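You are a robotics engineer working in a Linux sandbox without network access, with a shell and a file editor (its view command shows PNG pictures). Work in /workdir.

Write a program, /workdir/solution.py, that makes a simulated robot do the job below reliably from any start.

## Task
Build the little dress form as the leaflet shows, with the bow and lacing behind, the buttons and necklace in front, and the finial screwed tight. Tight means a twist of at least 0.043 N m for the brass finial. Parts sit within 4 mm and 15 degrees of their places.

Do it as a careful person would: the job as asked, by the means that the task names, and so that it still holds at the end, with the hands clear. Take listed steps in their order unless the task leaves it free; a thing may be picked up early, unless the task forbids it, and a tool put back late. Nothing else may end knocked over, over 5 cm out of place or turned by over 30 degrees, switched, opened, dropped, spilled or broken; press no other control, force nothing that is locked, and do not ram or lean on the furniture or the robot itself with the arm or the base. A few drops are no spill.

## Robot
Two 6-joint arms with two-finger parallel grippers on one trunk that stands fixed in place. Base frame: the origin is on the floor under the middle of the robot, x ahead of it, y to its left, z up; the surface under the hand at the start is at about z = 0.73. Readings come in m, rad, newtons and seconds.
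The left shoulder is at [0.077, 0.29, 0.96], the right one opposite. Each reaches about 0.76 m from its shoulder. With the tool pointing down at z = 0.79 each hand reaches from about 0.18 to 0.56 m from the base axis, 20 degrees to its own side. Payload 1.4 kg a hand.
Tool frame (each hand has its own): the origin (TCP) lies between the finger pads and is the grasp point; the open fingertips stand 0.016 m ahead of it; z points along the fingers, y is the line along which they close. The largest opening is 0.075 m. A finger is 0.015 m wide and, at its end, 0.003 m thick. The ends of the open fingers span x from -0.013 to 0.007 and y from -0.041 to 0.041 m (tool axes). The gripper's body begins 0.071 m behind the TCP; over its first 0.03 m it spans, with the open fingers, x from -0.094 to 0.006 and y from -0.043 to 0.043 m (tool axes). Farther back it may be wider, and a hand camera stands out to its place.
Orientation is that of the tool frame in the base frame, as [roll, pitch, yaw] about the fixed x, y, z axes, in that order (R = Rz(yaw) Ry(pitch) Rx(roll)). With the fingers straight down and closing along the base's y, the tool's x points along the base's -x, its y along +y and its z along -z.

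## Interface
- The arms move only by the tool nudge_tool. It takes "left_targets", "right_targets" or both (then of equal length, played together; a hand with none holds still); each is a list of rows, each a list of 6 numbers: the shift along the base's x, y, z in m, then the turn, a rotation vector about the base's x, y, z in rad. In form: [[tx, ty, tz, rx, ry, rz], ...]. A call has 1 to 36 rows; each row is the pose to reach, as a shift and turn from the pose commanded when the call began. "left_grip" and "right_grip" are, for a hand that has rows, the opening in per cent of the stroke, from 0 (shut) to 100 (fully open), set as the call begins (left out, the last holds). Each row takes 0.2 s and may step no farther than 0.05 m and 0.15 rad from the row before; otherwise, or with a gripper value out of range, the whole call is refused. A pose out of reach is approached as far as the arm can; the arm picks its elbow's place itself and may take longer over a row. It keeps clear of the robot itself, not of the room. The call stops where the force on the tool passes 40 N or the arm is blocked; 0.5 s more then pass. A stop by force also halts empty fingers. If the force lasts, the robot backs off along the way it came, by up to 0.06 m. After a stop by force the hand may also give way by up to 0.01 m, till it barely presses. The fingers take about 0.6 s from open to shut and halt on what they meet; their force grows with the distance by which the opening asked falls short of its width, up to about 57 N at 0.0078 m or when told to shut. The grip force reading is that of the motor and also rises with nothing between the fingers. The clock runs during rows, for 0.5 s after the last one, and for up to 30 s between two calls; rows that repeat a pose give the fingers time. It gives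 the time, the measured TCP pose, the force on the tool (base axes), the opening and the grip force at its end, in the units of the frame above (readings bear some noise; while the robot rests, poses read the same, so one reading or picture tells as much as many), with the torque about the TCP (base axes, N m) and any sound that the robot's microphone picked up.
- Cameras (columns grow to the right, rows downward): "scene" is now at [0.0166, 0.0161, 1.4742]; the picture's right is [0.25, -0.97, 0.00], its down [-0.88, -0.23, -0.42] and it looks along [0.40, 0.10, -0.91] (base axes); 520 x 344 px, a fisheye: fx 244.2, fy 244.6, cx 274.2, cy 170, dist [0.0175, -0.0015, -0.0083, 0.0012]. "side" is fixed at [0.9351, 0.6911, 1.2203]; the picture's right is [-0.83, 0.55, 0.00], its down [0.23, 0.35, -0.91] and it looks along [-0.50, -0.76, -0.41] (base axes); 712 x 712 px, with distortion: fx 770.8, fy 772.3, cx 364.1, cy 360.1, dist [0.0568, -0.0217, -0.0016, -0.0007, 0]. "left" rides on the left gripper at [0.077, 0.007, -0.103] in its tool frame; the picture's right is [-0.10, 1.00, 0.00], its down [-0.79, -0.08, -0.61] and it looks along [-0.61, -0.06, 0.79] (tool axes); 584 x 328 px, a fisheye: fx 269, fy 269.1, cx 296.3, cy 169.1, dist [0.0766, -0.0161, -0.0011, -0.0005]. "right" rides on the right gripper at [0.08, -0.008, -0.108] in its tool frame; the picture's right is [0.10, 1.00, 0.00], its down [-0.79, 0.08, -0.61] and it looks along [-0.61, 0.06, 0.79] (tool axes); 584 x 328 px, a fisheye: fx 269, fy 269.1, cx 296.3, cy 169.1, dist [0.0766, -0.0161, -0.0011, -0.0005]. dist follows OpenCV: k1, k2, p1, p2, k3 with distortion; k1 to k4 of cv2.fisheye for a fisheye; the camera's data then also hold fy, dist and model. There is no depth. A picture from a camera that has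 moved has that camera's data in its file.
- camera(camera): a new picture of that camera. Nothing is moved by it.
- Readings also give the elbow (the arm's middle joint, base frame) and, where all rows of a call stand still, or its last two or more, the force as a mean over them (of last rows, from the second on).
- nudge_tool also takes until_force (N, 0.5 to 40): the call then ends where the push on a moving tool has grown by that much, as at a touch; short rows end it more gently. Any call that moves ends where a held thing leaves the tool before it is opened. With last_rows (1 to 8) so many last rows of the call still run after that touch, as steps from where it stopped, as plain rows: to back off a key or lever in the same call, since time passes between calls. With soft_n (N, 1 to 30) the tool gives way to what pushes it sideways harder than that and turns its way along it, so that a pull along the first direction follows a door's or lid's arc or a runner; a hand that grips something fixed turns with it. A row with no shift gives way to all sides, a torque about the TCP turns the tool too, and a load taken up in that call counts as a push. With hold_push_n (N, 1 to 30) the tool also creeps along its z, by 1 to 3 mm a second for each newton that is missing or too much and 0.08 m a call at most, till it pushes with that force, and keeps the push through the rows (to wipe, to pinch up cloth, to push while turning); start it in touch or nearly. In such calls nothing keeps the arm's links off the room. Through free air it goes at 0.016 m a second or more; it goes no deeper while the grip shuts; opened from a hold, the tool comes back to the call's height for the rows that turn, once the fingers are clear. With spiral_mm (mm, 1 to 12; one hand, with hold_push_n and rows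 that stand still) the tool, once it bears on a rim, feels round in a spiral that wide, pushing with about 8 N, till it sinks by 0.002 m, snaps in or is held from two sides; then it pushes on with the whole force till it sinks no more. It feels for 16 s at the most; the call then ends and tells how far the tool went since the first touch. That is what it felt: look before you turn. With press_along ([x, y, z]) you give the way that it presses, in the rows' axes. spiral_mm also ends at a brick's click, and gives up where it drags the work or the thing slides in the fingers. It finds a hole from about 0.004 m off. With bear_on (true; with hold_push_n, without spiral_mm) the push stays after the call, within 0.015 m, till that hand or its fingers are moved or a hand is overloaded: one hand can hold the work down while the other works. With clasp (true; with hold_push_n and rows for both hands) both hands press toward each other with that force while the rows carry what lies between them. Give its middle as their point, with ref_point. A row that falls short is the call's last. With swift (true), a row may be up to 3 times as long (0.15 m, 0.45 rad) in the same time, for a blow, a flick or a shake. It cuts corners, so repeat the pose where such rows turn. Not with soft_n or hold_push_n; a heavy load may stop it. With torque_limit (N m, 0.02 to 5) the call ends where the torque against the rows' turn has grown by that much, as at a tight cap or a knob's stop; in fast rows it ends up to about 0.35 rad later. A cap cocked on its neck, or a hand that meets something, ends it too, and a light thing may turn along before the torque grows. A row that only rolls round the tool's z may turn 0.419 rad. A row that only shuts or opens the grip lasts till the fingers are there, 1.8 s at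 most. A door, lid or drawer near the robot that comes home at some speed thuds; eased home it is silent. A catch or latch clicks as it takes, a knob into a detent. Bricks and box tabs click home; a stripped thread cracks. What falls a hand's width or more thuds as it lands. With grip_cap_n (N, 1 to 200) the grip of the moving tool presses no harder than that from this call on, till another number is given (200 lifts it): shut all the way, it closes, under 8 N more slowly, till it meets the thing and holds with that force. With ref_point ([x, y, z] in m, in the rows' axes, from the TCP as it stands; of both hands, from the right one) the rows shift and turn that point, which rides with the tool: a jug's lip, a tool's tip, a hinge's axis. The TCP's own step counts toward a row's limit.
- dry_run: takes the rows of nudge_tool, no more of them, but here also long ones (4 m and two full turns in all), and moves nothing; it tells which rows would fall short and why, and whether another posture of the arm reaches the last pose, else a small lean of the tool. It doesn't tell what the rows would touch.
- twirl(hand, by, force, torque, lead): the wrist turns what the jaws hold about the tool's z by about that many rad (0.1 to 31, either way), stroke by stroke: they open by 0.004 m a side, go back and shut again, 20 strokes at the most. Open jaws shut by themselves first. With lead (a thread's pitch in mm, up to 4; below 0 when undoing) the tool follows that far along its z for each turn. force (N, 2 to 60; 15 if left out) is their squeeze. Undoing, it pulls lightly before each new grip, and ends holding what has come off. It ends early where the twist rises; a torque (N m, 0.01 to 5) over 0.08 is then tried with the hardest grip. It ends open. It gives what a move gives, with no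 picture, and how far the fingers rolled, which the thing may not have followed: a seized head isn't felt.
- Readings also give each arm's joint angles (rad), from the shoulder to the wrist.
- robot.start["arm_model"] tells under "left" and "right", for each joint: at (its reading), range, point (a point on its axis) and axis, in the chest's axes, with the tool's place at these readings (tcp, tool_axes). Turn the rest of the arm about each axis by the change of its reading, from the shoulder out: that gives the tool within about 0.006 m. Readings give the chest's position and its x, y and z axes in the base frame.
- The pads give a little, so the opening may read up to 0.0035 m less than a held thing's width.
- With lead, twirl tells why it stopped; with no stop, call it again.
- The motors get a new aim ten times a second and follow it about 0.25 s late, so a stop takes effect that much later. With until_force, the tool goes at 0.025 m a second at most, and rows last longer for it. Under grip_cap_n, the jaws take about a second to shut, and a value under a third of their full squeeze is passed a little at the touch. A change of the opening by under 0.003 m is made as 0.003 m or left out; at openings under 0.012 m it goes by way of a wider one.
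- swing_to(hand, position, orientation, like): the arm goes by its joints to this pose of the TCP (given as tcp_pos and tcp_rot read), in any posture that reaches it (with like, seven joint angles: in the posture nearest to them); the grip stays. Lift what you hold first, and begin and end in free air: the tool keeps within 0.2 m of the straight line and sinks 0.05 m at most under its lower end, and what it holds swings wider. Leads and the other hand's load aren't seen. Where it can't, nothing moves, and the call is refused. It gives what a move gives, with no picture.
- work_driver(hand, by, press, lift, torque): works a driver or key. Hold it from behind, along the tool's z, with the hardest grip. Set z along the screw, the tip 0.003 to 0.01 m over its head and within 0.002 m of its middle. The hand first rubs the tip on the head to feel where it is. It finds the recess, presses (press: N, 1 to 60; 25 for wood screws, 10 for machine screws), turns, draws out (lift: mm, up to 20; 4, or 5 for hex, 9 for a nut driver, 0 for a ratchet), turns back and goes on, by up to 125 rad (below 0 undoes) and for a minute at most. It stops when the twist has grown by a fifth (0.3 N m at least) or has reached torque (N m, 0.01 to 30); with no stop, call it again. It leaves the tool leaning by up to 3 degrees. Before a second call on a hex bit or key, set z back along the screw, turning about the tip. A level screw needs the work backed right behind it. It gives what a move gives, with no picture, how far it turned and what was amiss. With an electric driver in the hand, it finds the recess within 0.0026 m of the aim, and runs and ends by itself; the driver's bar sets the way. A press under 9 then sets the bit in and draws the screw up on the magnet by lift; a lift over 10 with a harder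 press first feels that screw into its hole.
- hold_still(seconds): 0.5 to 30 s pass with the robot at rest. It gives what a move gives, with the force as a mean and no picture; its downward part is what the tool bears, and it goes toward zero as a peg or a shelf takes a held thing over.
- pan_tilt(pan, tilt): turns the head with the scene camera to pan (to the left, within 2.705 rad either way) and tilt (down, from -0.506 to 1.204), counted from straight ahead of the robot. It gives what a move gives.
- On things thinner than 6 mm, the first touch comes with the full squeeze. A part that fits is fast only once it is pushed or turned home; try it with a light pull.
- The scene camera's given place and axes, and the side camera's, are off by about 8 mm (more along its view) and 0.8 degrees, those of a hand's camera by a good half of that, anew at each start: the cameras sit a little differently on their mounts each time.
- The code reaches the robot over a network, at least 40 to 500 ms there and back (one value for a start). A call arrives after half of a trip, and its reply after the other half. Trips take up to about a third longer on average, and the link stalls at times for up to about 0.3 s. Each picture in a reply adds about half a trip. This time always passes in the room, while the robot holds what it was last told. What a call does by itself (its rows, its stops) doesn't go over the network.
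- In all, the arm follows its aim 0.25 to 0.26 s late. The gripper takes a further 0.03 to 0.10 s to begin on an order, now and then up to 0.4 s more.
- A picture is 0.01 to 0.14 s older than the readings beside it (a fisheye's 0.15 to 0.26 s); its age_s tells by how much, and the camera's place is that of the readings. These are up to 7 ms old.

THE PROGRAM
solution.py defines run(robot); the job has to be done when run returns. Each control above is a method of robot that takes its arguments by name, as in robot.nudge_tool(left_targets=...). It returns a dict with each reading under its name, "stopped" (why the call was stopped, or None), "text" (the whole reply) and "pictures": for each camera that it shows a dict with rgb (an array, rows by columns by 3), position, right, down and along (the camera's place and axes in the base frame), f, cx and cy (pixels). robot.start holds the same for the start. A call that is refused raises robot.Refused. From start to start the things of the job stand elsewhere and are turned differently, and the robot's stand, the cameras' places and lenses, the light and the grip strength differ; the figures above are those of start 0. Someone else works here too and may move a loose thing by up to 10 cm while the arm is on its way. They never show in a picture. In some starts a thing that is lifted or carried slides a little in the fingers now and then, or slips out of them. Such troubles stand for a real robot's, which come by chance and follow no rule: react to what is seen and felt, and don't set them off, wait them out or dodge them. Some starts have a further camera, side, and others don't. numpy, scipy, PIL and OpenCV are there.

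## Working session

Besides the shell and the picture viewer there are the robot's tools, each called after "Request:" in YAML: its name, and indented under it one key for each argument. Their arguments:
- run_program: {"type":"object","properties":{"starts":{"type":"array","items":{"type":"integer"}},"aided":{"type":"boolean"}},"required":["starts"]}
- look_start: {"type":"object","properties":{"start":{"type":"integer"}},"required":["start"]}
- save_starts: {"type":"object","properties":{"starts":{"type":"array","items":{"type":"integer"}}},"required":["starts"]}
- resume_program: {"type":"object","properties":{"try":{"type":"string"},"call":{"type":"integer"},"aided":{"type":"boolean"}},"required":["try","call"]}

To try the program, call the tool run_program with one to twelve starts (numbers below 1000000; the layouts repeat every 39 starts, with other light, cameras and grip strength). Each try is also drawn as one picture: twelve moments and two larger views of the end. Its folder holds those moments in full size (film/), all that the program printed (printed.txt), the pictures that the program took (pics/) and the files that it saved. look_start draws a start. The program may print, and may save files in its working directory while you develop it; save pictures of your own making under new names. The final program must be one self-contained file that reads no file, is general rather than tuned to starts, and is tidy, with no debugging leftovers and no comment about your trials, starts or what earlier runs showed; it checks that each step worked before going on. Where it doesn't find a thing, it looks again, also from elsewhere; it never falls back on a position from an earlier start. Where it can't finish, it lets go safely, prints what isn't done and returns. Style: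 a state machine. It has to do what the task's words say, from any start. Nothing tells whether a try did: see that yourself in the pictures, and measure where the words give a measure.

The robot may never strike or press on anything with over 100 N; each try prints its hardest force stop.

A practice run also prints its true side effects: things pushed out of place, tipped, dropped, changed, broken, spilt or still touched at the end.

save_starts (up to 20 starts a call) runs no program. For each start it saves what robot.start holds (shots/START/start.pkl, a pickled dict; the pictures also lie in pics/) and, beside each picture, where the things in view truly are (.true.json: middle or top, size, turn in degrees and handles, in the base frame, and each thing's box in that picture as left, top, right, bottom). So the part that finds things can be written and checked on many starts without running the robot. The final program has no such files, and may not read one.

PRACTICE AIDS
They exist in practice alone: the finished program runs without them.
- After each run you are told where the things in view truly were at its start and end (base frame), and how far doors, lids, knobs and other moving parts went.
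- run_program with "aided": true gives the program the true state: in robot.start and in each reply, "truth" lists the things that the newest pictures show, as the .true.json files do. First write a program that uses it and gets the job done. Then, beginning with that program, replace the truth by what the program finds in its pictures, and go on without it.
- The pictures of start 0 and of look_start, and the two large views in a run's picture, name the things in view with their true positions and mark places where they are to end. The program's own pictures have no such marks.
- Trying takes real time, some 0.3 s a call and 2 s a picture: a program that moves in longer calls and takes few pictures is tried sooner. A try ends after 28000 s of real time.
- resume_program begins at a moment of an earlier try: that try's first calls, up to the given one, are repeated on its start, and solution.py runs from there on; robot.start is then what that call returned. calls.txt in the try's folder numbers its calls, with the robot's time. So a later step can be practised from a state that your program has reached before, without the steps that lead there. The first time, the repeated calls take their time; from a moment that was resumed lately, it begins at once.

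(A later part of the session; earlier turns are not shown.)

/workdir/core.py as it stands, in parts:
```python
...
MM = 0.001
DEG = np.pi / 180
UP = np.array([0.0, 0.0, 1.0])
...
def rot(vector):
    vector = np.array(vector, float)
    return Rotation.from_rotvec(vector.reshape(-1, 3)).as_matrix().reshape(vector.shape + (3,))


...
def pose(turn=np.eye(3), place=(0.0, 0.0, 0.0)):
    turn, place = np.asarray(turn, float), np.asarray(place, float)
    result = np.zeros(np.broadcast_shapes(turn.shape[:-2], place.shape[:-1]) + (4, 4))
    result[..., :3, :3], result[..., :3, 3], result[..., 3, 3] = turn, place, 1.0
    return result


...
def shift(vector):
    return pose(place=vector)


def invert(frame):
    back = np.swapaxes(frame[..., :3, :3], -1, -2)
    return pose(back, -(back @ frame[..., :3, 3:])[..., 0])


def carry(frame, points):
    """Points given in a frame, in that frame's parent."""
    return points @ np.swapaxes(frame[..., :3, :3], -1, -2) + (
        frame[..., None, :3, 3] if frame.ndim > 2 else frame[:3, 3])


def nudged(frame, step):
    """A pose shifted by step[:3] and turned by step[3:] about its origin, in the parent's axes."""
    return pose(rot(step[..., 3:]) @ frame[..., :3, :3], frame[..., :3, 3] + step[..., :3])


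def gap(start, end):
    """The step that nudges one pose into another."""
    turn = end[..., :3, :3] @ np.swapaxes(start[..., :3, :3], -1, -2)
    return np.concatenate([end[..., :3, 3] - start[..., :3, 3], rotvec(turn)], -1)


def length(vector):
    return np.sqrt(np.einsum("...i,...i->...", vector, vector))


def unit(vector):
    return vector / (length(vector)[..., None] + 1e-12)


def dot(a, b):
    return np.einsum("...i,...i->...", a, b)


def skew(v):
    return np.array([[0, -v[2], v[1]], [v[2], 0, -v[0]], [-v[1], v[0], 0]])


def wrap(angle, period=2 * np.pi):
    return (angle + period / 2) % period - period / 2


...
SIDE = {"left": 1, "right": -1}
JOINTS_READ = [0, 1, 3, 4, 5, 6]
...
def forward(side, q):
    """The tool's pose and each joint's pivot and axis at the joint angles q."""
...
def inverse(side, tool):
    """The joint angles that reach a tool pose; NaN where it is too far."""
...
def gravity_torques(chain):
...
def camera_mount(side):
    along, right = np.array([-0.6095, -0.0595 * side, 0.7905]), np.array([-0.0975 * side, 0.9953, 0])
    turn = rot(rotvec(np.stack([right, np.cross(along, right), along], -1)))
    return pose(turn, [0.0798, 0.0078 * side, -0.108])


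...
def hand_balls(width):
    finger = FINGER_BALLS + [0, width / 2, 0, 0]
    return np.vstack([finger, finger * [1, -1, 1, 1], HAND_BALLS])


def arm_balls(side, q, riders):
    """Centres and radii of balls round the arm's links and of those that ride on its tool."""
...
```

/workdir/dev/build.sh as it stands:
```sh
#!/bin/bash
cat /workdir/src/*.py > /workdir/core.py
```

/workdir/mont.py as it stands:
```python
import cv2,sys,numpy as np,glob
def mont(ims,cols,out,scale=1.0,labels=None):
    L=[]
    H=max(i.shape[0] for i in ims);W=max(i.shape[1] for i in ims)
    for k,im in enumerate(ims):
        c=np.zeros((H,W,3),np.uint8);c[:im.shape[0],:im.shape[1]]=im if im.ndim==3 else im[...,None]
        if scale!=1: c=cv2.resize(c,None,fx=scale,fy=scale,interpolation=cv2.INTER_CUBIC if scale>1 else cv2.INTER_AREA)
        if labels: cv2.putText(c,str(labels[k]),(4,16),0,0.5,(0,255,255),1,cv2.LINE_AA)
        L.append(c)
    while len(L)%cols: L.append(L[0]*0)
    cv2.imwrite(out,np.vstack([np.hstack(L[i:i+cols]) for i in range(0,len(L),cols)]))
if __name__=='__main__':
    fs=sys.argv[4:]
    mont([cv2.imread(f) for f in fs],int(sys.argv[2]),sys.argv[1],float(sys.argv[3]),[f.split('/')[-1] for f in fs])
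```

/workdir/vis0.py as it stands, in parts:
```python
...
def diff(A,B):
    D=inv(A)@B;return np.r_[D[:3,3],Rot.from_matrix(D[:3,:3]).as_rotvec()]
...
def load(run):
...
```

View /workdir/pics/a.png

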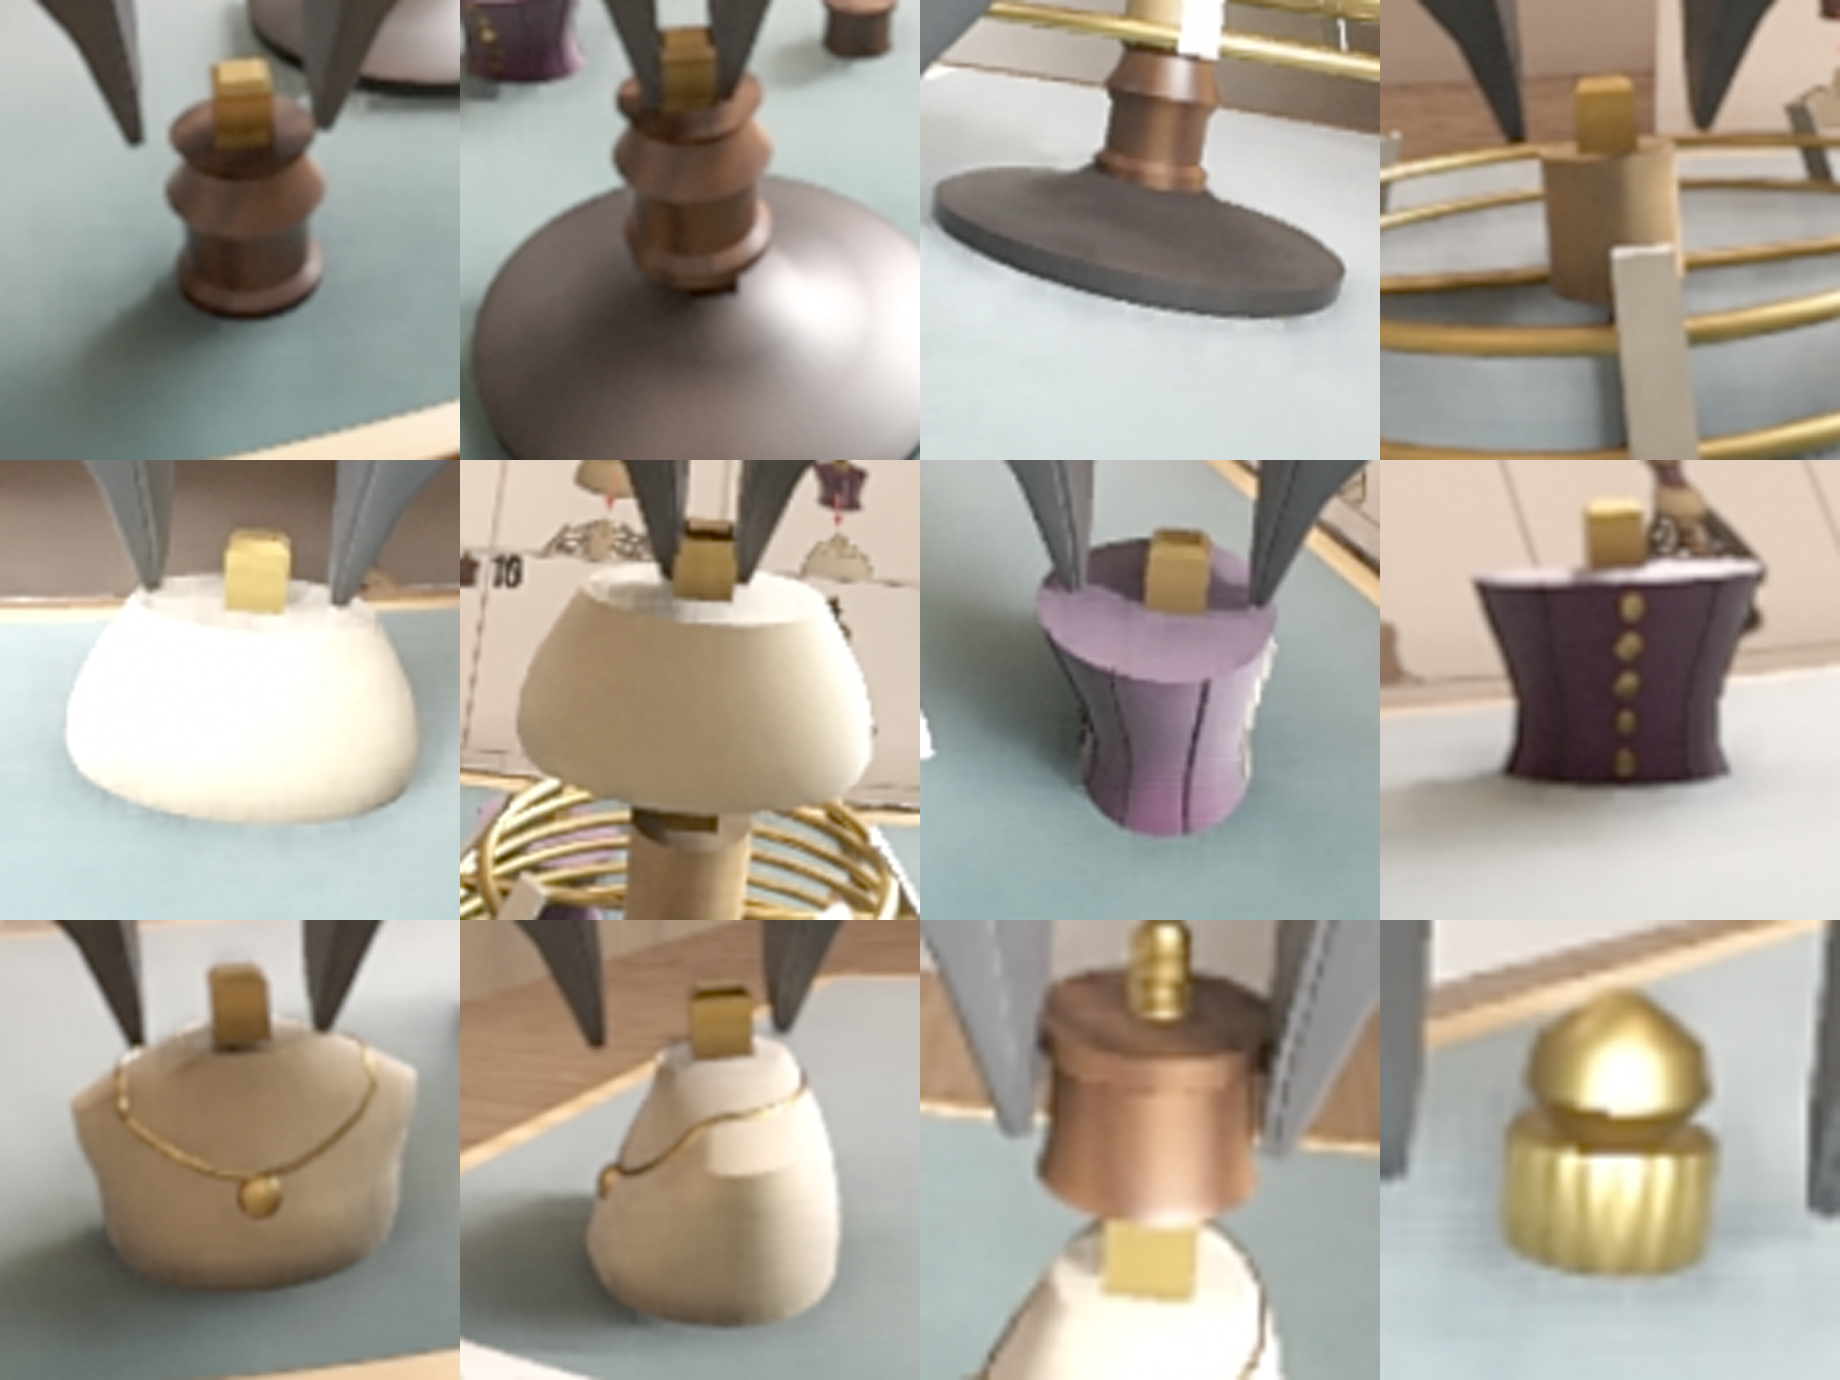

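```bash
cd /workdir; cat > src/30_shapes.py <<'EOF'
# ---------------------------------------------------------------------------------------
# The shapes of the parts, as far as pictures show their edges.  Sizes are given in mm.
# A part's origin is the middle of its underside; its z points up and its y to the back.
# ---------------------------------------------------------------------------------------

OUTLINE, CREASE, WIRE, RIM = range(4)
Contour = namedtuple("Contour", "points normals spacing kind")


def spread_along(start, end, step):
    count = max(1, int(round(length(end - start) / step)))
    return start + (np.arange(count)[:, None] + 0.5) / count * (end - start), (end - start) / count


class Shape:
    """An elliptic loft, rows of (z, half width, half depth, middle's y), with further edges."""

    def __init__(self, rows=None):
        self.edges = np.zeros((0, 13))
        self.rows = self.skin = None
        if rows is not None:
            self._loft(MM * np.array([r if len(r) == 4 else (r[0], r[1], r[1], 0) for r in rows]))

    def _add(self, points, step, one, other, kind=OUTLINE):
        """Edge samples, each with its length along the edge and the normals on either side."""
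        columns = np.broadcast_arrays(points, step, one, other)
        block = np.concatenate(columns, -1).reshape(-1, 12)
        self.edges = np.vstack([self.edges, np.c_[block, np.full(len(block), kind)]])

    def _loft(self, rows):
        self.rows = rows
        count = 4 * int(6 + rows[:, 1].max() / (2.5 * MM))
        angle = np.arange(count)[:, None] * 2 * np.pi / count
        circle, onward = np.c_[np.cos(angle), np.sin(angle)], np.c_[-np.sin(angle), np.cos(angle)]
        rings = [np.c_[circle * (a, b) + (0, y), np.full(count, z)] for z, a, b, y in rows]
        steps = [np.c_[onward * (a, b), np.zeros(count)] * 2 * np.pi / count for _, a, b, _ in rows]
        bands = [unit(np.cross(steps[i] + steps[i + 1], rings[i + 1] - rings[i]))
                 for i in range(len(rows) - 1)]
        for ring, step, below, above in zip(rings, steps, [-UP] + bands, bands + [UP]):
            self._add(ring, step, below, above)
        skin = []
        for low, high, normal in zip(rings, rings[1:], bands):
            pieces = max(1, int(round(length(high - low).mean() / (1.5 * MM))))
            skin += [np.c_[low + (k + 0.5) / pieces * (high - low), (high - low) / pieces, normal]
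                     for k in range(pieces)]
        self.skin = np.array(skin)

    def with_line(self, corners, outward, facing, kind=OUTLINE, step=2.0):
        """The edge of a thin sheet that faces one way and ends toward outward."""
        corners, facing = MM * np.array(corners, float), np.array(facing, float)
        for start, end in zip(corners, corners[1:]):
            side = 1e-3 * np.array(outward, float)
            self._add(*spread_along(start, end, step * MM), side + facing, side - facing, kind)
        return self

    def with_peg(self, base, half, rise, chamfer):
        """A square peg with a chamfered top."""
        base, half, rise, chamfer = MM * np.array([base, half, rise, chamfer])
        for out in np.array([(1, 0, 0), (0, 1, 0), (-1, 0, 0), (0, -1, 0)], float):
            along, bevel = np.cross(UP, out), unit(out + UP)
            corner, shoulder = half * (out + along), (base + rise - chamfer) * UP
            self._add(*spread_along(corner + base * UP, corner + shoulder, 1.5 * MM), out, along)
            for size, level, one, other in ((half, shoulder, out, bevel),
                                            (half - chamfer, (base + rise) * UP, bevel, UP)):
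                ends = size * (out - along) + level, size * (out + along) + level
                self._add(*spread_along(*ends, 1.5 * MM), one, other)
        return self

    def with_cage(self, low, high, tape):
        """Two wire rings (radius, z), four spokes, and eight tapes (two radii, two z, width)."""
        angle = np.arange(128)[:, None] * np.pi / 64
        out = np.c_[np.cos(angle), np.sin(angle), 0 * angle]
        along = np.cross(UP, out)
        clear = abs(wrap(angle[:, 0], np.pi / 4)) > 0.07
        for radius, z in MM * np.array([low, high]):
            self._add((radius * out + z * UP)[clear], (along * radius * np.pi / 64)[clear],
                      UP, -UP, WIRE)
        for i in range(0, 128, 16):
            if i % 32 == 0:
                ends = np.outer([14, high[0] - 4], out[i]) + low[1] * UP
                self.with_line(ends, along[i], UP, WIRE, 3.0)
            ends = np.outer(tape[:2], out[i]) + np.outer(tape[2:4], UP)
            half = tape[4] / 2 * along[i]
            self.with_line(ends + half, along[i], out[i], step=3.5)
            self.with_line(ends - half, -along[i], out[i], step=3.5)
            self.with_line([ends[1] - half, ends[1] + half], UP, out[i], step=5.0)
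        return self

    def contour(self, eye):
        """The edges that face an eye: points, normals across the view, lengths and kinds."""
        points, step, one, other = (self.edges[:, i:i + 3] for i in (0, 3, 6, 9))
        kind, view = self.edges[:, 12].astype(int), unit(eye - points)
        first, second = dot(one, view), dot(other, view)
        crease = (np.minimum(first, second) > 0.15) & (dot(one, other) < 0.6)
        shown = (first * second < 0) | crease
        normals = unit(np.cross(step, view))
        normals *= np.sign(dot(normals, one + other) + 1e-12)[:, None]
        found = [a[shown] for a in (points, normals, step, np.where(crease, CREASE, kind))]
        if self.skin is not None:
            facing = dot(self.skin[..., 6:], eye - self.skin[..., :3])
            i, j = np.nonzero(facing * np.roll(facing, -1, 1) < 0)
            k = (j + 1) % facing.shape[1]
            share = (facing[i, j] / (facing[i, j] - facing[i, k]))[:, None]
            limb = self.skin[i, j] * (1 - share) + self.skin[i, k] * share
            more = limb[:, :3], unit(limb[:, 6:]), limb[:, 3:6], np.full(len(i), OUTLINE)
            found = [np.concatenate(pair) for pair in zip(found, more)]
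        across = length(np.cross(found[2], unit(eye - found[0])))
        return Contour(found[0], found[1], across, found[3])

    def holds(self, points, inset=0.0):
        """Which points lie inside the loft."""
        z = points[..., 2]
        a, b, y = (np.interp(z, self.rows[:, 0], self.rows[:, i]) for i in (1, 2, 3))
        a, b = np.maximum(a - inset, 1e-6), np.maximum(b - inset, 1e-6)
        inside = (points[..., 0] / a) ** 2 + ((points[..., 1] - y) / b) ** 2 < 1
        return inside & (z > self.rows[0, 0] + inset) & (z < self.rows[-1, 0] - inset)

    def hides(self, points, eye):
        """Which points the loft hides from an eye."""
        middle = self.rows[-1, 0] / 2 * UP
        size = np.hypot(self.rows[:, 1].max(), middle[2])
        view = unit(eye - points)
        nearest = dot(middle - points, view)
        near = (length(points + nearest[:, None] * view - middle) < size) & (nearest > -size)
        start = np.maximum(nearest[near] - size, 1.5 * MM)[:, None]
        along = start + (nearest[near, None] + size - start) * np.linspace(0, 1, 16)
        near[near] = self.holds(points[near, None] + along[..., None] * view[near, None],
                                0.3 * MM).any(1)
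        return near


EOF
cat > src/32_tables.py <<'EOF'
PEG = (4.5, 11.0, 1.2)
PEG_RISE = PEG[1] * MM
WIRE_RADIUS = 1.4 * MM
HUB = [(0, 9.5), (22, 9.5)]
LOFTS = {
    "foot": [(0, 47), (4, 47), (9, 32), (12.5, 18), (16, 12.5)],
    "column": [(0, 12.5), (2, 12.5), (4.5, 10.8), (14, 10.5), (19, 13.5), (24, 10), (27, 10), (28.5, 11.5), (30, 11.5)],
    "large hoop": HUB,
    "middle hoop": HUB,
    "small hoop": HUB,
    "hip": [(0, 29, 23, 2), (6, 28.5, 22.5, 2), (14, 26, 20.5, 1.5), (21, 22.5, 17.5, 0.7), (28, 19, 14, 0)],
    "corset": [(0, 19, 14, 0), (10, 17.5, 13, 0), (20, 20, 15, -0.5), (32, 24, 17.5, -1)],
    "bust": [(0, 24, 17.5, -1), (10, 26, 20, -2), (18, 27, 17, -1), (25, 28.5, 13, 0), (30, 18, 11, 0), (34, 10, 9, 0)],
    "neck": [(0, 11.5), (5, 10.5), (14, 10.3), (15, 11), (18, 11), (18.1, 3), (25, 3), (26, 2)],
    "finial": [(0, 8.5), (10, 8.5), (11, 5.5), (15, 7), (18, 5.8), (22, 0.5)],
}
CAGES = {
    "large hoop": ((65.3, 3.4), (60.2, 13.9), (68.5, 58.5, 0.5, 21.5, 6)),
    "middle hoop": ((54, 3.4), (48.5, 13.9), (57.5, 46.5, 0.5, 21.5, 6)),
    "small hoop": ((42, 3.4), (35, 13.9), (45.5, 32, 0.5, 21.5, 6)),
}
# A shut finger's pad edge and its back edge, from the tip on, in the tool frame.
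FINGER_EDGES = ([(5.5, 0.3, 16), (-4, 0, 15.5), (-25, 0, -8), (-42, 0, -26)],
                [(5.5, 2, 16), (6, 7, -13), (6, 17, -35)])
EOF
cat > src/34_parts.py <<'EOF'
BOARD_TOP, BOARD_THICKNESS = 0.739, 0.009
BOARD_HALF, BAIZE_HALF = np.array([0.43, 0.165]), np.array([0.42, 0.155])

ORDER = list(LOFTS)
HEIGHT = {name: MM * (18 if name == "neck" else rows[-1][0]) for name, rows in LOFTS.items()}
RADIUS = {name: MM * (CAGES[name][2][0] if name in CAGES else max(row[1] for row in rows))
          for name, rows in LOFTS.items()}


def part_shape(name):
    shape = Shape(LOFTS[name])
    if name not in ("neck", "finial"):
        shape.with_peg(HEIGHT[name] / MM, *PEG)
    return shape.with_cage(*CAGES[name]) if name in CAGES else shape


def board_shape():
    shape = Shape()
    for out in np.array([(1, 0, 0), (0, 1, 0), (-1, 0, 0), (0, -1, 0)]):
        half, along = np.r_[BAIZE_HALF, 0] / MM, np.cross(UP, out)
        shape.with_line([out * half + way * along * (half - 12) for way in (-1, 1)], out, UP, RIM, 8.0)
    return shape


def finger_shape(width):
    shape = Shape()
    for side in (1, -1):
        pad, back = (np.add(edge, (0, width / MM / 2, 0)) * (1, side, 1) for edge in FINGER_EDGES)
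        shape.with_line(pad, (0, -side, 0), (0.6, 0, -0.8))
        shape.with_line(back, (0, side, 0), (0.6, 0, -0.8))
        shape.with_line([pad[0], back[0]], (0.8, 0, 0.6), (0.6, 0, -0.8), step=1.0)
    return shape


SHAPES = {name: part_shape(name) for name in ORDER} | {"board": board_shape()}


EOF
cat > src/40_belief.py <<'EOF'
# ---------------------------------------------------------------------------------------
# The belief: a Kalman filter over the arms' errors and a tree of poses.
# ---------------------------------------------------------------------------------------

Posture = namedtuple("Posture", "q sense width")

# An arm's errors: for each joint an offset, a sag for each N m, its play and what is left
# over and changes with each move; then a shift of the whole arm.
ARM_MEAN = np.r_[np.zeros(6), DEG * np.array([0, 0.04, 0.11, 0.3, 0.3, 0]), np.full(6, 0.1 * DEG),
                 np.zeros(9)]
ARM_SIGMA = np.r_[DEG * np.array([0.7, 0.7, 0.7, 2.7, 2.7, 2.7, 0, 0.03, 0.05, 0.15, 0.2, 0]),
                  np.full(6, 0.1 * DEG), DEG * np.array([0.08, 0.06, 0.08, 0.15, 0.15, 0.2]),
                  np.full(3, 0.012)]
SLACK = slice(18, 24)


def sigmas(across, up, lean, yaw):
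    """The uncertainty of a pose, from mm and degrees."""
    return np.array([across * MM, across * MM, up * MM, lean * DEG, lean * DEG, yaw * DEG])


class Belief:
    """Named values with one joint covariance.  A pose is kept in its parent's frame."""

    def __init__(self):
        self.value, self.parent, self.slot, self.posture = {}, {}, {}, {}
        self.cov = np.zeros((0, 0))
        for hand, side in SIDE.items():
            self.put(hand, ARM_MEAN, ARM_SIGMA)
            self.put(hand + " camera", camera_mount(side), sigmas(3.5, 3.5, 0.4, 0.4), hand)

    def copy(self):
        twin = object.__new__(Belief)
        twin.__dict__ = {key: item.copy() for key, item in self.__dict__.items()}
        return twin

    def put(self, name, value, sigma, parent=None):
        """Sets a value anew, forgetting all that was known of it."""
        if name not in self.slot:
            self.slot[name] = slice(len(self.cov), len(self.cov) + len(sigma))
            self.cov = np.pad(self.cov, (0, len(sigma)))
        own = self.slot[name]
        self.value[name], self.parent[name] = value, parent
        self.cov[own] = self.cov[:, own] = 0
        self.cov[own, own] = np.diag(np.square(sigma))

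    def forget(self, name):
        self.value.pop(name, None)
        self.parent.pop(name, None)

    def parts(self):
        return [name for name in ORDER if name in self.value]

    def held(self, hand):
        return next((name for name in self.parts() if self.parent[name] == hand), None)

    def correct(self, step):
        for name, value in self.value.items():
            own = step[self.slot[name]]
            self.value[name] = value + own if name in SIDE else nudged(value, own)

    def move_arm(self, hand, posture):
        """Takes over new readings; the joints' slack changes the more, the farther they went."""
        went = abs(posture.q - self.posture[hand].q) if hand in self.posture else np.ones(6)
        kept = np.exp(-went / 0.05)
        slack = np.arange(len(self.cov))[self.slot[hand]][SLACK]
        self.cov[slack] *= kept[:, None]
        self.cov[:, slack] *= kept
        self.cov[slack, slack] += (1 - kept**2) * ARM_SIGMA[SLACK] ** 2
        self.value[hand] = self.value[hand].copy()
        self.value[hand][SLACK] *= kept
        self.posture[hand] = posture

    def joint_terms(self, hand, q, sense):
        """What each of an arm's four kinds of joint error is multiplied by."""
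        torques = gravity_torques(forward(SIDE[hand], q))
        return np.stack([np.ones_like(q), torques, -sense * np.ones_like(q), np.ones_like(q)], -2)

    def joint_error(self, hand, q, sense):
        return (self.joint_terms(hand, q, sense) * self.value[hand][:24].reshape(4, 6)).sum(-2)

    def joints(self, hand):
        """The arm's true joint angles."""
        q, sense, _ = self.posture[hand]
        return q + self.joint_error(hand, q, sense)

    def arm_shift(self, hand):
        return self.value[hand][24:]

    def solve(self, hand, tool):
        """The true joint angles that bring the tool to a pose."""
        return inverse(SIDE[hand], shift(-self.arm_shift(hand)) @ tool)

    def place(self, name):
        """The pose of a thing, or of a hand's tool, in the base frame."""
        if name is None:
            return np.eye(4)
        if name in SIDE:
            return shift(self.arm_shift(name)) @ forward(SIDE[name], self.joints(name)).tool
        return self.place(self.parent[name]) @ self.value[name]

    def motion(self, name):
        """How a thing moves (about the base's origin) with each number of the belief."""
        if name is None:
            return np.zeros((6, len(self.cov)))
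        result = self.motion(self.parent[name])
        if name in SIDE:
            chain = forward(SIDE[name], self.joints(name))
            joints = np.c_[np.cross(chain.pivots + self.arm_shift(name), chain.axes), chain.axes].T
            terms = self.joint_terms(name, *self.posture[name][:2])
            result[:, self.slot[name]] = np.hstack([joints * term for term in terms] + [np.eye(6, 3)])
        else:
            result[:, self.slot[name]] = self._own_motion(name)
        return result

    def _own_motion(self, name):
        above = self.place(self.parent[name])
        turn, origin = above[:3, :3], carry(above, self.value[name][:3, 3])
        return np.block([[turn, skew(origin) @ turn], [np.zeros((3, 3)), turn]])

    def hand_over(self, name, parent):
        """Lets a thing, where it is now, ride on another one."""
        relative = self.motion(name) - self.motion(parent)
        self.value[name] = invert(self.place(parent)) @ self.place(name)
        self.parent[name] = parent
        change = np.eye(len(self.cov))
        change[self.slot[name]] = np.linalg.solve(self._own_motion(name), relative)
        self.cov = change @ self.cov @ change.T

    def loosen(self, name, sigma, about=None):
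        """Allows for a thing having moved in its parent's frame, turning about a point there."""
        lever = np.zeros(3) if about is None else about - self.value[name][:3, 3]
        effect = np.block([[np.eye(3), skew(lever)], [np.zeros((3, 3)), np.eye(3)]]) * sigma
        self.cov[self.slot[name], self.slot[name]] += effect @ effect.T

    def pin(self, name, value, sigma):
        """Takes in that a thing has this pose in its parent's frame, as surely as sigma says."""
        own = self.slot[name]
        gain = self.cov[:, own] @ np.linalg.inv(self.cov[own, own] + np.diag(np.square(sigma)))
        self.correct(gain @ gap(self.value[name], value))
        self.cov = self.cov - gain @ self.cov[own]

    def doubt(self, name):
        return np.sqrt(np.diag(self.cov)[self.slot[name]])


EOF
cat > src/50_vision.py <<'EOF'
# ---------------------------------------------------------------------------------------
# Pictures, and how their edges correct the belief.
# ---------------------------------------------------------------------------------------

class Lens:
    """A fisheye lens."""

    def __init__(self, picture):
        self.focal = np.array([picture["f"], picture["fy"]])
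        self.centre = np.array([picture["cx"], picture["cy"]])
        self.size = np.array(picture["rgb"].shape[1::-1])
        self.bend = np.r_[picture["dist"][::-1], 1.0]

    def pixels(self, points):
        aside = np.hypot(points[..., 0], points[..., 1]) + 1e-9
        angle = np.minimum(np.arctan2(aside, points[..., 2]), 1.4)
        scale = angle * np.polyval(self.bend, angle**2) / aside
        return points[..., :2] * scale[..., None] * self.focal + self.centre

    def rays(self, pixels):
        flat = (pixels - self.centre) / self.focal
        angle = bent = length(flat) + 1e-9
        for _ in range(8):
            angle = bent / np.polyval(self.bend, np.minimum(angle, 1.4) ** 2)
        return np.concatenate([flat * (np.sin(angle) / bent)[..., None], np.cos(angle)[..., None]], -1)

    def shows(self, pixels, border=4):
        inside = ((pixels > border) & (pixels < self.size - 1 - border)).all(-1)
        return inside & (length(pixels - self.centre) < 1.08 * self.focal[0] - border)


def sample(image, pixels, method=cv2.INTER_LINEAR):
    """An image's values at pixels of any leading shape."""
    flat = pixels.reshape(-1, 2).astype(np.float32)
    padded = np.resize(flat, (len(flat) // 512 + 1, 512, 2))
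    values = cv2.remap(image, padded, None, method, borderMode=cv2.BORDER_REPLICATE)
    return values.reshape((-1,) + image.shape[2:])[:len(flat)].reshape(pixels.shape[:-1] + image.shape[2:])


def hand_outline(width):
    """Corners (tool frame) of the convex pieces of a hand that its own camera sees."""
    pad, back = (MM * np.array(edge) + (0, width / 2, 0) for edge in FINGER_EDGES)
    root = MM * np.array([(6, 0, -70), (6, 26, -70), (6, 26, -50), (-2, 26, -39), (-70, 0, -55)])
    fingers = [np.vstack([pad[:3], back[:2]]), np.vstack([pad[2:], back[1:], root + (0, width / 2, 0)])]
    rail = MM * np.array([(8, y, z) for y in (-64, 0, 64) for z in (-60, -100)])
    return fingers + [piece * (1, -1, 1) for piece in fingers] + [rail]


class View:
    """One picture, with the arms' readings at that time."""

    def __init__(self, source, picture, postures):
        self.hand = source if source in SIDE else None
        self.camera = source + " camera"
        self.rgb, self.lens, self.postures = picture["rgb"], Lens(picture), dict(postures)
        self.frame = self.covered = self.balls = None

    def aim(self, belief):
        """Works out where the camera was and what the robot itself hides."""
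        self.frame = belief.place(self.camera)
        self.covered = np.zeros(self.rgb.shape[:2], np.uint8)
        if self.hand:
            to_camera = invert(belief.value[self.camera])
            for piece in hand_outline(self.postures[self.hand].width):
                corners = self.lens.pixels(carry(to_camera, piece))
                cv2.fillConvexPoly(self.covered, cv2.convexHull(corners.round().astype(np.int32)), 1)
            self.covered = cv2.dilate(self.covered, np.ones((7, 7), np.uint8))
        self.balls = np.vstack([placed_balls(belief, hand) for hand in SIDE if hand != self.hand])

    def pixels(self, points):
        return self.lens.pixels(carry(invert(self.frame), points))

    def sees(self, points):
        """Which points are in the picture and not behind the robot."""
        pixels, eye = self.pixels(points), self.frame[:3, 3]
        free = self.lens.shows(pixels) & (sample(self.covered, pixels, cv2.INTER_NEAREST) == 0)
        free[free] = ~behind_balls(points[free], eye, self.balls) & ~behind_chest(points[free], eye)
        return free


def placed_balls(belief, hand):
    centres, radii = arm_balls(SIDE[hand], belief.joints(hand), hand_balls(belief.posture[hand].width))
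    return np.c_[centres + belief.arm_shift(hand), radii]


def behind_balls(points, eye, balls):
    rays, centres = points - eye, balls[:, :3] - eye
    along = unit(rays) @ centres.T
    aside = dot(centres, centres) - along**2
    return ((aside < (balls[:, 3] + 2 * MM) ** 2) & (along > 0) & (along < length(rays)[:, None])).any(1)


CHEST_MIDDLE, CHEST_HALF = np.array([0.035, 0.0, 0.825]), np.array([0.125, 0.43, 0.032])


def behind_chest(points, eye):
    ends = (CHEST_MIDDLE + np.outer([-1, 1], CHEST_HALF + 0.01) - eye)[:, None] / (points - eye + 1e-9)
    enter, leave = ends.min(0).max(-1), ends.max(0).min(-1)
    return (enter < leave) & (enter < 1) & (leave > 0)


class Trace:
    """A thing's visible contour in a view, and the edges found across it."""

    def __init__(self, view, belief, name, frame=None):
        self.name, self.own = name, name == view.hand
        self.frame = belief.place(name) if frame is None else frame
        shape = finger_shape(view.postures[name].width) if self.own else SHAPES[name]
        eye = view.frame[:3, 3]
        own_eye = carry(invert(self.frame), eye)
        contour = shape.contour(own_eye)
        points = carry(self.frame, contour.points)
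        scale = view.lens.focal[0] / length(points - eye)
        shown = np.diff(np.floor(np.cumsum(contour.spacing * scale / 2.5)), prepend=-1) > 0
        self.whole = shown.sum()
        if not self.own:
            shown[shown] = view.sees(points[shown])
        if shape.rows is not None and shown.any():
            shown[shown] = ~shape.hides(contour.points[shown], own_eye)
        self.index = np.flatnonzero(shown)
        self.points, self.kind, self.scale = points[shown], contour.kind[shown], scale[shown]
        self.normals = contour.normals[shown] @ self.frame[:3, :3].T
        self.pixels = view.pixels(self.points)
        along = view.pixels(self.points + 1e-4 * np.cross(self.normals, unit(eye - self.points)))
        outward = (view.pixels(self.points + 1e-4 * self.normals) - self.pixels) / 1e-4
        self.across = unit(along - self.pixels)[:, ::-1] * (1, -1)
        gain = dot(self.across, outward)
        self.across *= np.sign(gain)[:, None]
        push = self.normals * abs(gain)[:, None]
        self.slopes = np.c_[push, np.cross(self.points - self.frame[:3, 3], push), self.kind == OUTLINE]
        self.offsets = self.strength = self.motion = None

    def __len__(self):
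        return len(self.points)

    def keep(self, chosen):
        for field in ("index", "points", "kind", "scale", "normals", "pixels", "across", "slopes"):
            setattr(self, field, getattr(self, field)[chosen])

    def drop_hidden(self, view, frames):
        for name, frame in frames.items():
            if name != self.name and len(self):
                back = invert(frame)
                self.keep(~SHAPES[name].hides(carry(back, self.points), carry(back, view.frame[:3, 3])))

    def link(self, belief, camera_motion):
        """Notes how the thing moves before the camera with each number of the belief."""
        self.motion = belief.motion(self.name) - camera_motion
        self.motion[:3] -= skew(self.frame[:3, 3]) @ self.motion[3:]

    def spread(self, cov):
        """By how many pixels the contour may be off."""
        slopes = self.slopes[:, :6]
        return np.sqrt(dot(slopes @ (self.motion @ cov @ self.motion.T), slopes).mean())

    def measure(self, image, reach):
        """Finds the three strongest edges across each point, within reach pixels."""
        half = np.maximum(WIRE_RADIUS * self.scale, 1.0)
        extra = 3 + (min(half.max(), 8) if WIRE in self.kind else 0)
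        steps = np.arange(-round(2 * (reach + extra)), round(2 * (reach + extra)) + 1) / 2
        line = self.pixels[:, None] + steps[:, None] * self.across[:, None]
        aside = self.across[:, None, ::-1] * (1, -1)
        colours = sum(sample(image, line + k * aside, cv2.INTER_CUBIC) for k in (-1, 0, 1)).clip(0) / 3
        response = edge_response(colours)
        if RIM in self.kind:
            response = rim_response(colours, response, reach)
        if WIRE in self.kind:
            wires = self.kind == WIRE
            response[wires] = wire_response(colours[wires], half[wires])
        peaks = (response > np.roll(response, 1, 1)) & (response >= np.roll(response, -1, 1))
        peaks = np.where(peaks & (abs(steps) <= reach), response, 0)
        best, row = np.argsort(-peaks, 1)[:, :3].clip(1, len(steps) - 2), np.arange(len(self))[:, None]
        before, top, after = (response[row, best + k] for k in (-1, 0, 1))
        between = (before - after) / (2 * np.minimum(before - 2 * top + after, -1e-9))
        self.offsets = steps[best] + between.clip(-0.5, 0.5) / 2
        self.strength = peaks[row, best].clip(0, 1) ** 2

    def match(self, step, sigma):
        """Each point's offset to its edge and how well it matches, after a step of the belief."""
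        miss = self.offsets - (self.slopes[:, :6] @ (self.motion @ step))[:, None]
        liking = self.strength * np.exp(-0.5 * (miss / sigma) ** 2)
        total = liking.sum(1)
        return (liking * self.offsets).sum(1) / (total + 1e-12), total / (total + 0.15)

    def evidence(self, step, sigma):
        """Information matrix and vector on the belief, allowing for faults of the shape."""
        offsets, weights = self.match(step, sigma)
        weights = weights * np.where(self.kind == CREASE, 0.4, 1) / (0.7 * sigma) ** 2
        matrix, vector = self.slopes.T @ (self.slopes * weights[:, None]), self.slopes.T @ (weights * offsets)
        blur = 0.1 * MM + 0.12 / self.scale.mean()
        turn = blur / max(length(self.points - self.frame[:3, 3]).mean(), 0.02)
        soften = np.linalg.inv(np.eye(7) + matrix * np.r_[[blur] * 3, [turn] * 3, 0.35] ** 2)
        return self.motion.T @ (soften @ matrix)[:6, :6] @ self.motion, self.motion.T @ (soften @ vector)[:6]

    def support(self, step):
        """The share of the outline that lies on edges of the picture."""
        firm = self.kind != CREASE
        return self.match(step, 0.8)[1][firm].sum() / 0.87 / max(firm.sum(), 1)


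def smooth(profiles, sigma, order=0):
    return ndimage.gaussian_filter1d(profiles, sigma, axis=1, order=order, mode="nearest")


def edge_response(colours):
    """Contrast along colour profiles with two samples a pixel; 1 is a clear edge."""
    light = (colours / 255) ** 1.6
    return 10 * length(smooth(light, 1.5, 1)) / (smooth(light.mean(-1), 6) + 0.02)


def rim_response(colours, contrast, reach):
    """Like edge_response, but only for a step from the teal baize out to the wooden rim."""
    logs = np.log(colours + 12)
    warming = 20 * smooth(logs[..., 0] - logs[..., 1:].mean(-1), 2, 1)
    if reach > 5:
        return warming
    red = (colours[..., 0] / 255) ** 1.65
    return 8 * smooth(red, 1.5, 1) / (smooth(red, 6) + 0.01) * (smooth(warming, 3) > 0.2)


def wire_response(colours, half):
    """How much each place looks like the middle of a brass wire that is 2 * half pixels wide."""
    yellow = (colours[..., 0] - 0.9 * colours[..., 2]) / (smooth(colours.mean(-1), 8) + 15)
    slope = smooth(yellow, 1.5, 1)
    places, half = np.arange(slope.shape[1]), np.round(2 * half[:, None]).astype(int)
    rise, fall = (np.take_along_axis(slope, (places + way * half).clip(0, places[-1]), 1) for way in (-1, 1))
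    return 25 * np.sqrt(rise.clip(0) * (-fall).clip(0))


Sighting = namedtuple("Sighting", "support points share")
SUPPORT_NEEDED = 0.4


def track(belief, view, skip=()):
    """Corrects the belief by a view.  Returns how well each thing was seen where it should be."""
    for hand, posture in view.postures.items():
        belief.move_arm(hand, posture)
    image = view.rgb.astype(np.float32)
    names = [name for name in ["board", view.hand] + belief.parts() if name and name not in skip]
    prior, identity = belief.cov, np.eye(len(belief.cov))
    cov, moved = prior, np.zeros(len(prior))

    def solve(traces, step, widths):
        matrix, vector = np.zeros_like(prior), np.zeros(len(prior))
        for trace, width in zip(traces, widths):
            more_matrix, more_vector = trace.evidence(step, width)
            matrix, vector = matrix + more_matrix, vector + more_vector
        weight = identity + prior @ matrix
        return np.linalg.solve(weight, prior @ vector - moved), weight

    for round_ in range(5):
        view.aim(belief)
        frames, camera_motion = {name: belief.place(name) for name in belief.parts()}, belief.motion(view.camera)
        traces, spreads, waiting = [], [], False
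        for name in names:
            trace = Trace(view, belief, name)
            trace.drop_hidden(view, frames)
            if len(trace) < 8:
                continue
            trace.link(belief, camera_motion)
            spread = trace.spread(cov) + (0.5 if round_ == 0 else 0)
            if name in ORDER and spread > 4 and round_ == 0:
                waiting = True
                continue
            trace.measure(image, min(3 * spread + 2.5, 60))
            traces.append(trace)
            spreads.append(spread)
        last = round_ == 4 or (round_ > 0 and not waiting and max(spreads, default=0) < 1.2)
        step, spreads = np.zeros(len(prior)), np.array(spreads)
        for share in (1.3, 1.0, 0.7, 0.5, 0.35, 0.25):
            widths = np.maximum(share * spreads, 0.7 if last else 1.0)
            step, weight = solve(traces, step, widths)
        if last:
            seen = {t.name: Sighting(t.support(step), len(t), len(t) / t.whole) for t in traces}
            good = [seen[trace.name].support > SUPPORT_NEEDED for trace in traces]
            step, weight = solve([t for t, ok in zip(traces, good) if ok], step, widths[good])
        belief.correct(step)
        moved, cov = moved + step, np.linalg.solve(weight, prior)
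        if last:
            belief.cov = (cov + cov.T) / 2
            view.aim(belief)
            return seen


EOF
dev/build.sh
cat > dev/util.py <<'EOF'
import sys; sys.path.insert(0,'/workdir')
import core
from core import *
import pickle, time
from mont import mont
np.set_printoptions(precision=2,suppress=True,linewidth=190)
TN={'cast foot':'foot','turned column':'column','large skirt hoop':'large hoop','middle skirt hoop':'middle hoop','small skirt hoop':'small hoop','hip block':'hip','corset block':'corset','bust block':'bust','neck piece':'neck','brass finial':'finial','teal project board':'board'}
OFF={'hip':-.005,'corset':.002,'bust':.001}
def tpose(t):
    n=TN[t['name']];y=np.radians(t['yaw']);o=OFF.get(n,0)
    if n=='board': return pose(rot(UP*y),[*t['centre'][:2],.739])
    if n=='finial' and t['tilt']>60:
        R=rot(UP*y)@rot([0,np.pi/2,0]);return pose(R,np.array(t['centre'])-R[:,2]*.011)
    return pose(rot(UP*y),[t['centre'][0]-o*np.sin(y),t['centre'][1]+o*np.cos(y),t['foot_top_z'][0]])
def readlog(path):
    L=[]
    with open(path,'rb') as f:
        while True:
            try: x=pickle.load(f)
            except EOFError: break
            if isinstance(x,list): L+=x
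            else: L.append(x)
    return L
def old_views(run):
    """views of the hand cameras in an old log, with the truth at that time"""
    L=readlog(f'/workdir/runs/{run}/log.pkl');post={};T={};out=[]
    for name,k,r in L:
        if 't' in r:
            for h in SIDE:
                q=np.array(r[h+'_joint angles'])[JOINTS_READ]
                sense=np.clip(post[h].sense+(q-post[h].q)/.004,-1,1) if h in post else np.zeros(6)
                post[h]=Posture(q,sense,r[h+'_width'])
        now=set()
        for t in r.get('truth',[]):
            if t['name'] in TN: T[TN[t['name']]]=t;now.add(TN[t['name']])
        if name=='camera' and k['camera'] in SIDE:
            v=View(k['camera'],r['pictures'][k['camera']],post);v.truth=dict(T);v.now=now;v.tag=r.get('tag','');out.append(v)
    return out
def dots(im,uv,col,s):
    for u in uv:
        if np.all(np.abs(u)<5000): cv2.circle(im,tuple(int(round(((a+.5)*s-.5)*8)) for a in u),int(5+s),col,-1,cv2.LINE_AA,3)
def overlay(b,v,s=1.5,names=None,mask=False,gamma=.7):
    im=cv2.resize((255*(v.rgb[:,:,::-1]/255.)**gamma).astype(np.uint8),None,fx=s,fy=s,interpolation=cv2.INTER_CUBIC)
    v.aim(b);fr={n:b.place(n) for n in b.parts()};img=v.rgb.astype(np.float32)
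    if mask:
        m=cv2.resize(v.covered,im.shape[1::-1]);im[cv2.morphologyEx(m,cv2.MORPH_GRADIENT,np.ones((2,2),np.uint8))>0]=(255,0,255)
    for n in names or ['board',v.hand]+b.parts():
        if n is None: continue
        t=Trace(v,b,n);t.drop_hidden(v,fr)
        if len(t)<3: continue
        t.link(b,b.motion(v.camera));t.measure(img,3);w=t.match(np.zeros(len(b.cov)),.8)[1]
        dots(im,t.pixels[w>.5],(0,255,0),s);dots(im,t.pixels[w<=.5],(0,0,255),s)
    return im
def brief(seen): return ' '.join(f'{n[:3]}:{s.support:.2f}/{s.points}' for n,s in seen.items())
def err(A,B): return gap(A,B)*np.r_[[1000]*3,[57.3]*3]
EOF
cat > dev/t_track.py <<'EOF'
from util import *
V=old_views(sys.argv[1]);b=Belief();T=V[-1].truth
b.put('board',tpose(T['board']),sigmas(1,.5,.05,.1))
ims=[];t0=time.time()
order=np.random.RandomState(0).permutation(len(V))
for k,i in enumerate(order):
    v=V[i]
    if k==16:
        for n in ORDER: b.put(n,invert(b.place('board'))@tpose(T[n]),sigmas(2,.3,.3,2) if T[n]['tilt']==0 else sigmas(2,2,10,10),'board')
    seen=track(b,v)
    if k<24 or k%8==0: print(k,v.hand,brief(seen))
    if k in (0,1,30,40): ims.append(overlay(b,v,mask=True))
print((time.time()-t0)/len(V))
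for h in SIDE: print(b.value[h][:24].reshape(4,6)*57.3,b.value[h][24:]*1000,err(camera_mount(SIDE[h]),b.value[h+' camera']))
for n in ORDER: print(n,err(tpose(T[n]),b.place(n)))
mont(ims,2,'/workdir/pics/a.png')
EOF
cd dev; python t_track.py 005_start2
```

```text
0 right boa:1.00/121 rig:0.82/122
1 right boa:1.00/53 rig:0.75/120
2 left boa:0.80/112 lef:0.89/121
3 right boa:0.55/75 rig:0.79/120
4 right boa:0.83/89 rig:0.76/120
5 left boa:0.35/183 lef:0.86/122
6 right boa:0.41/59 rig:0.76/120
7 left boa:0.33/101 lef:0.79/122
8 right boa:0.62/127 rig:0.85/120
9 left boa:0.15/114 lef:0.82/122
10 left boa:0.49/133 lef:0.88/122
11 right boa:0.84/127 rig:0.82/120
12 right boa:0.21/170 rig:0.79/121
13 left boa:0.25/163 lef:0.86/122
14 right boa:1.00/94 rig:0.83/121
15 left boa:0.67/108 lef:0.86/122
16 left boa:0.44/129 lef:0.89/122 foo:0.96/132 col:0.81/88 lar:0.88/42 mid:0.86/261 sma:0.63/236 hip:0.83/101 cor:0.89/64 bus:0.89/42 nec:0.90/25 fin:0.64/42
17 left boa:0.55/211 lef:0.88/122 foo:0.91/97 col:0.92/74 lar:0.68/115 mid:0.66/142 sma:0.66/231 hip:0.89/62 cor:0.88/50 bus:0.87/43 nec:0.93/28 fin:0.93/37
18 left boa:0.64/159 lef:0.90/121 foo:0.89/121 col:0.94/95 lar:0.85/301 mid:0.72/196 sma:0.71/320 hip:0.92/53 bus:0.93/65 nec:0.85/33 fin:0.44/38
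19 right boa:0.96/128 rig:0.79/121 foo:0.98/85 col:0.93/64 lar:0.89/114 mid:0.89/186 hip:0.84/92 cor:0.88/58 nec:0.93/55 fin:0.49/26
20 left boa:0.85/119 lef:0.90/121 foo:0.97/144 col:0.89/124 lar:0.86/193 mid:0.85/300 sma:0.68/306 cor:0.83/68 bus:0.90/53 nec:0.91/49 fin:0.47/60
21 left boa:0.86/167 lef:0.90/121 foo:0.96/108 col:0.91/74 lar:0.93/70 mid:0.84/152 sma:0.66/182 hip:0.88/70 cor:0.96/44 bus:0.90/44 fin:0.79/32
22 right boa:0.93/121 rig:0.81/122 foo:0.97/84 col:0.94/84 lar:0.87/311 sma:0.66/225 cor:0.84/90 bus:0.89/21 fin:0.38/31
23 left boa:0.00/96 lef:0.88/121 foo:0.11/134 lar:0.32/128 mid:0.31/283 hip:0.13/123 cor:0.26/59 nec:0.41/42 fin:0.38/15
24 right boa:0.91/142 rig:0.78/122 foo:0.98/106 col:0.96/52 lar:0.85/135 mid:0.90/175 sma:0.68/152 hip:0.95/82 cor:0.88/69 nec:0.93/62 fin:0.52/27
32 left boa:0.04/148 lef:0.88/121 foo:0.17/119 col:0.14/84 lar:0.21/319 mid:0.26/203 sma:0.03/70 hip:0.25/37 nec:0.38/35 fin:0.53/36
40 right boa:0.90/99 rig:0.85/122 foo:0.98/62 col:0.94/62 lar:0.87/95 mid:0.90/197 sma:0.76/178 hip:0.81/110 fin:0.49/31
48 right boa:0.62/108 rig:0.85/122 foo:0.96/161 col:0.93/93 lar:0.82/258 sma:0.65/200 cor:0.91/77 bus:0.94/16 nec:0.89/60 fin:0.33/54
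56 left boa:0.75/139 lef:0.88/121 foo:0.90/143 col:0.88/129 lar:0.92/398 mid:0.73/116 hip:0.91/60 cor:0.96/47 nec:0.90/41 fin:0.35/48
64 left boa:0.57/130 lef:0.86/121 foo:0.92/151 col:0.89/138 lar:0.82/280 mid:0.73/259 sma:0.71/332 cor:0.81/64 bus:0.88/57 nec:0.92/42 fin:0.50/68
0.13394198152754042
[[-0.37  0.12  0.11  0.48 -0.46  0.34]
 [ 0.    0.02  0.13  0.46  0.11  0.  ]
 [-0.02 -0.    0.01  0.    0.07  0.23]
 [-0.1   0.07  0.03 -0.12 -0.02  0.02]] [ 5.41 -0.89  5.47] [ 3.04 -0.95 -1.09 -0.06 -0.16 -0.31]
[[ 0.69  0.   -0.9   2.12  0.92  0.55]
 [ 0.    0.02  0.26  0.45  0.42  0.  ]
 [-0.03  0.07  0.    0.03  0.13  0.12]
 [-0.   -0.   -0.    0.    0.08  0.01]] [12.95 -2.58  3.48] [ 2.64  4.03  0.81  0.06 -0.2  -1.14]
foot [ 0.24 -0.67  1.61  0.23  0.05 -0.36]
column [-0.68 -0.06  0.47  0.32  0.    1.57]
large hoop [-1.57  1.1  -1.01  0.01  0.54  0.09]
middle hoop [ 1.46  0.57  0.65 -0.1   0.25  0.12]
small hoop [-1.3  -0.2  -0.61 -0.24  0.63 -2.71]
hip [ 0.06 -0.65  2.16 -0.88  0.69 -0.79]
corset [ 0.18 -0.35 -0.08 -1.33 -0.58  1.62]
bust [-2.53 -2.42 -0.5   0.07  0.03  0.34]
neck [ 0.85  0.11  0.23 -0.31 -0.17  0.08]
finial [ -7.22   3.67   3.01  -4.46  14.35 -11.54]
```

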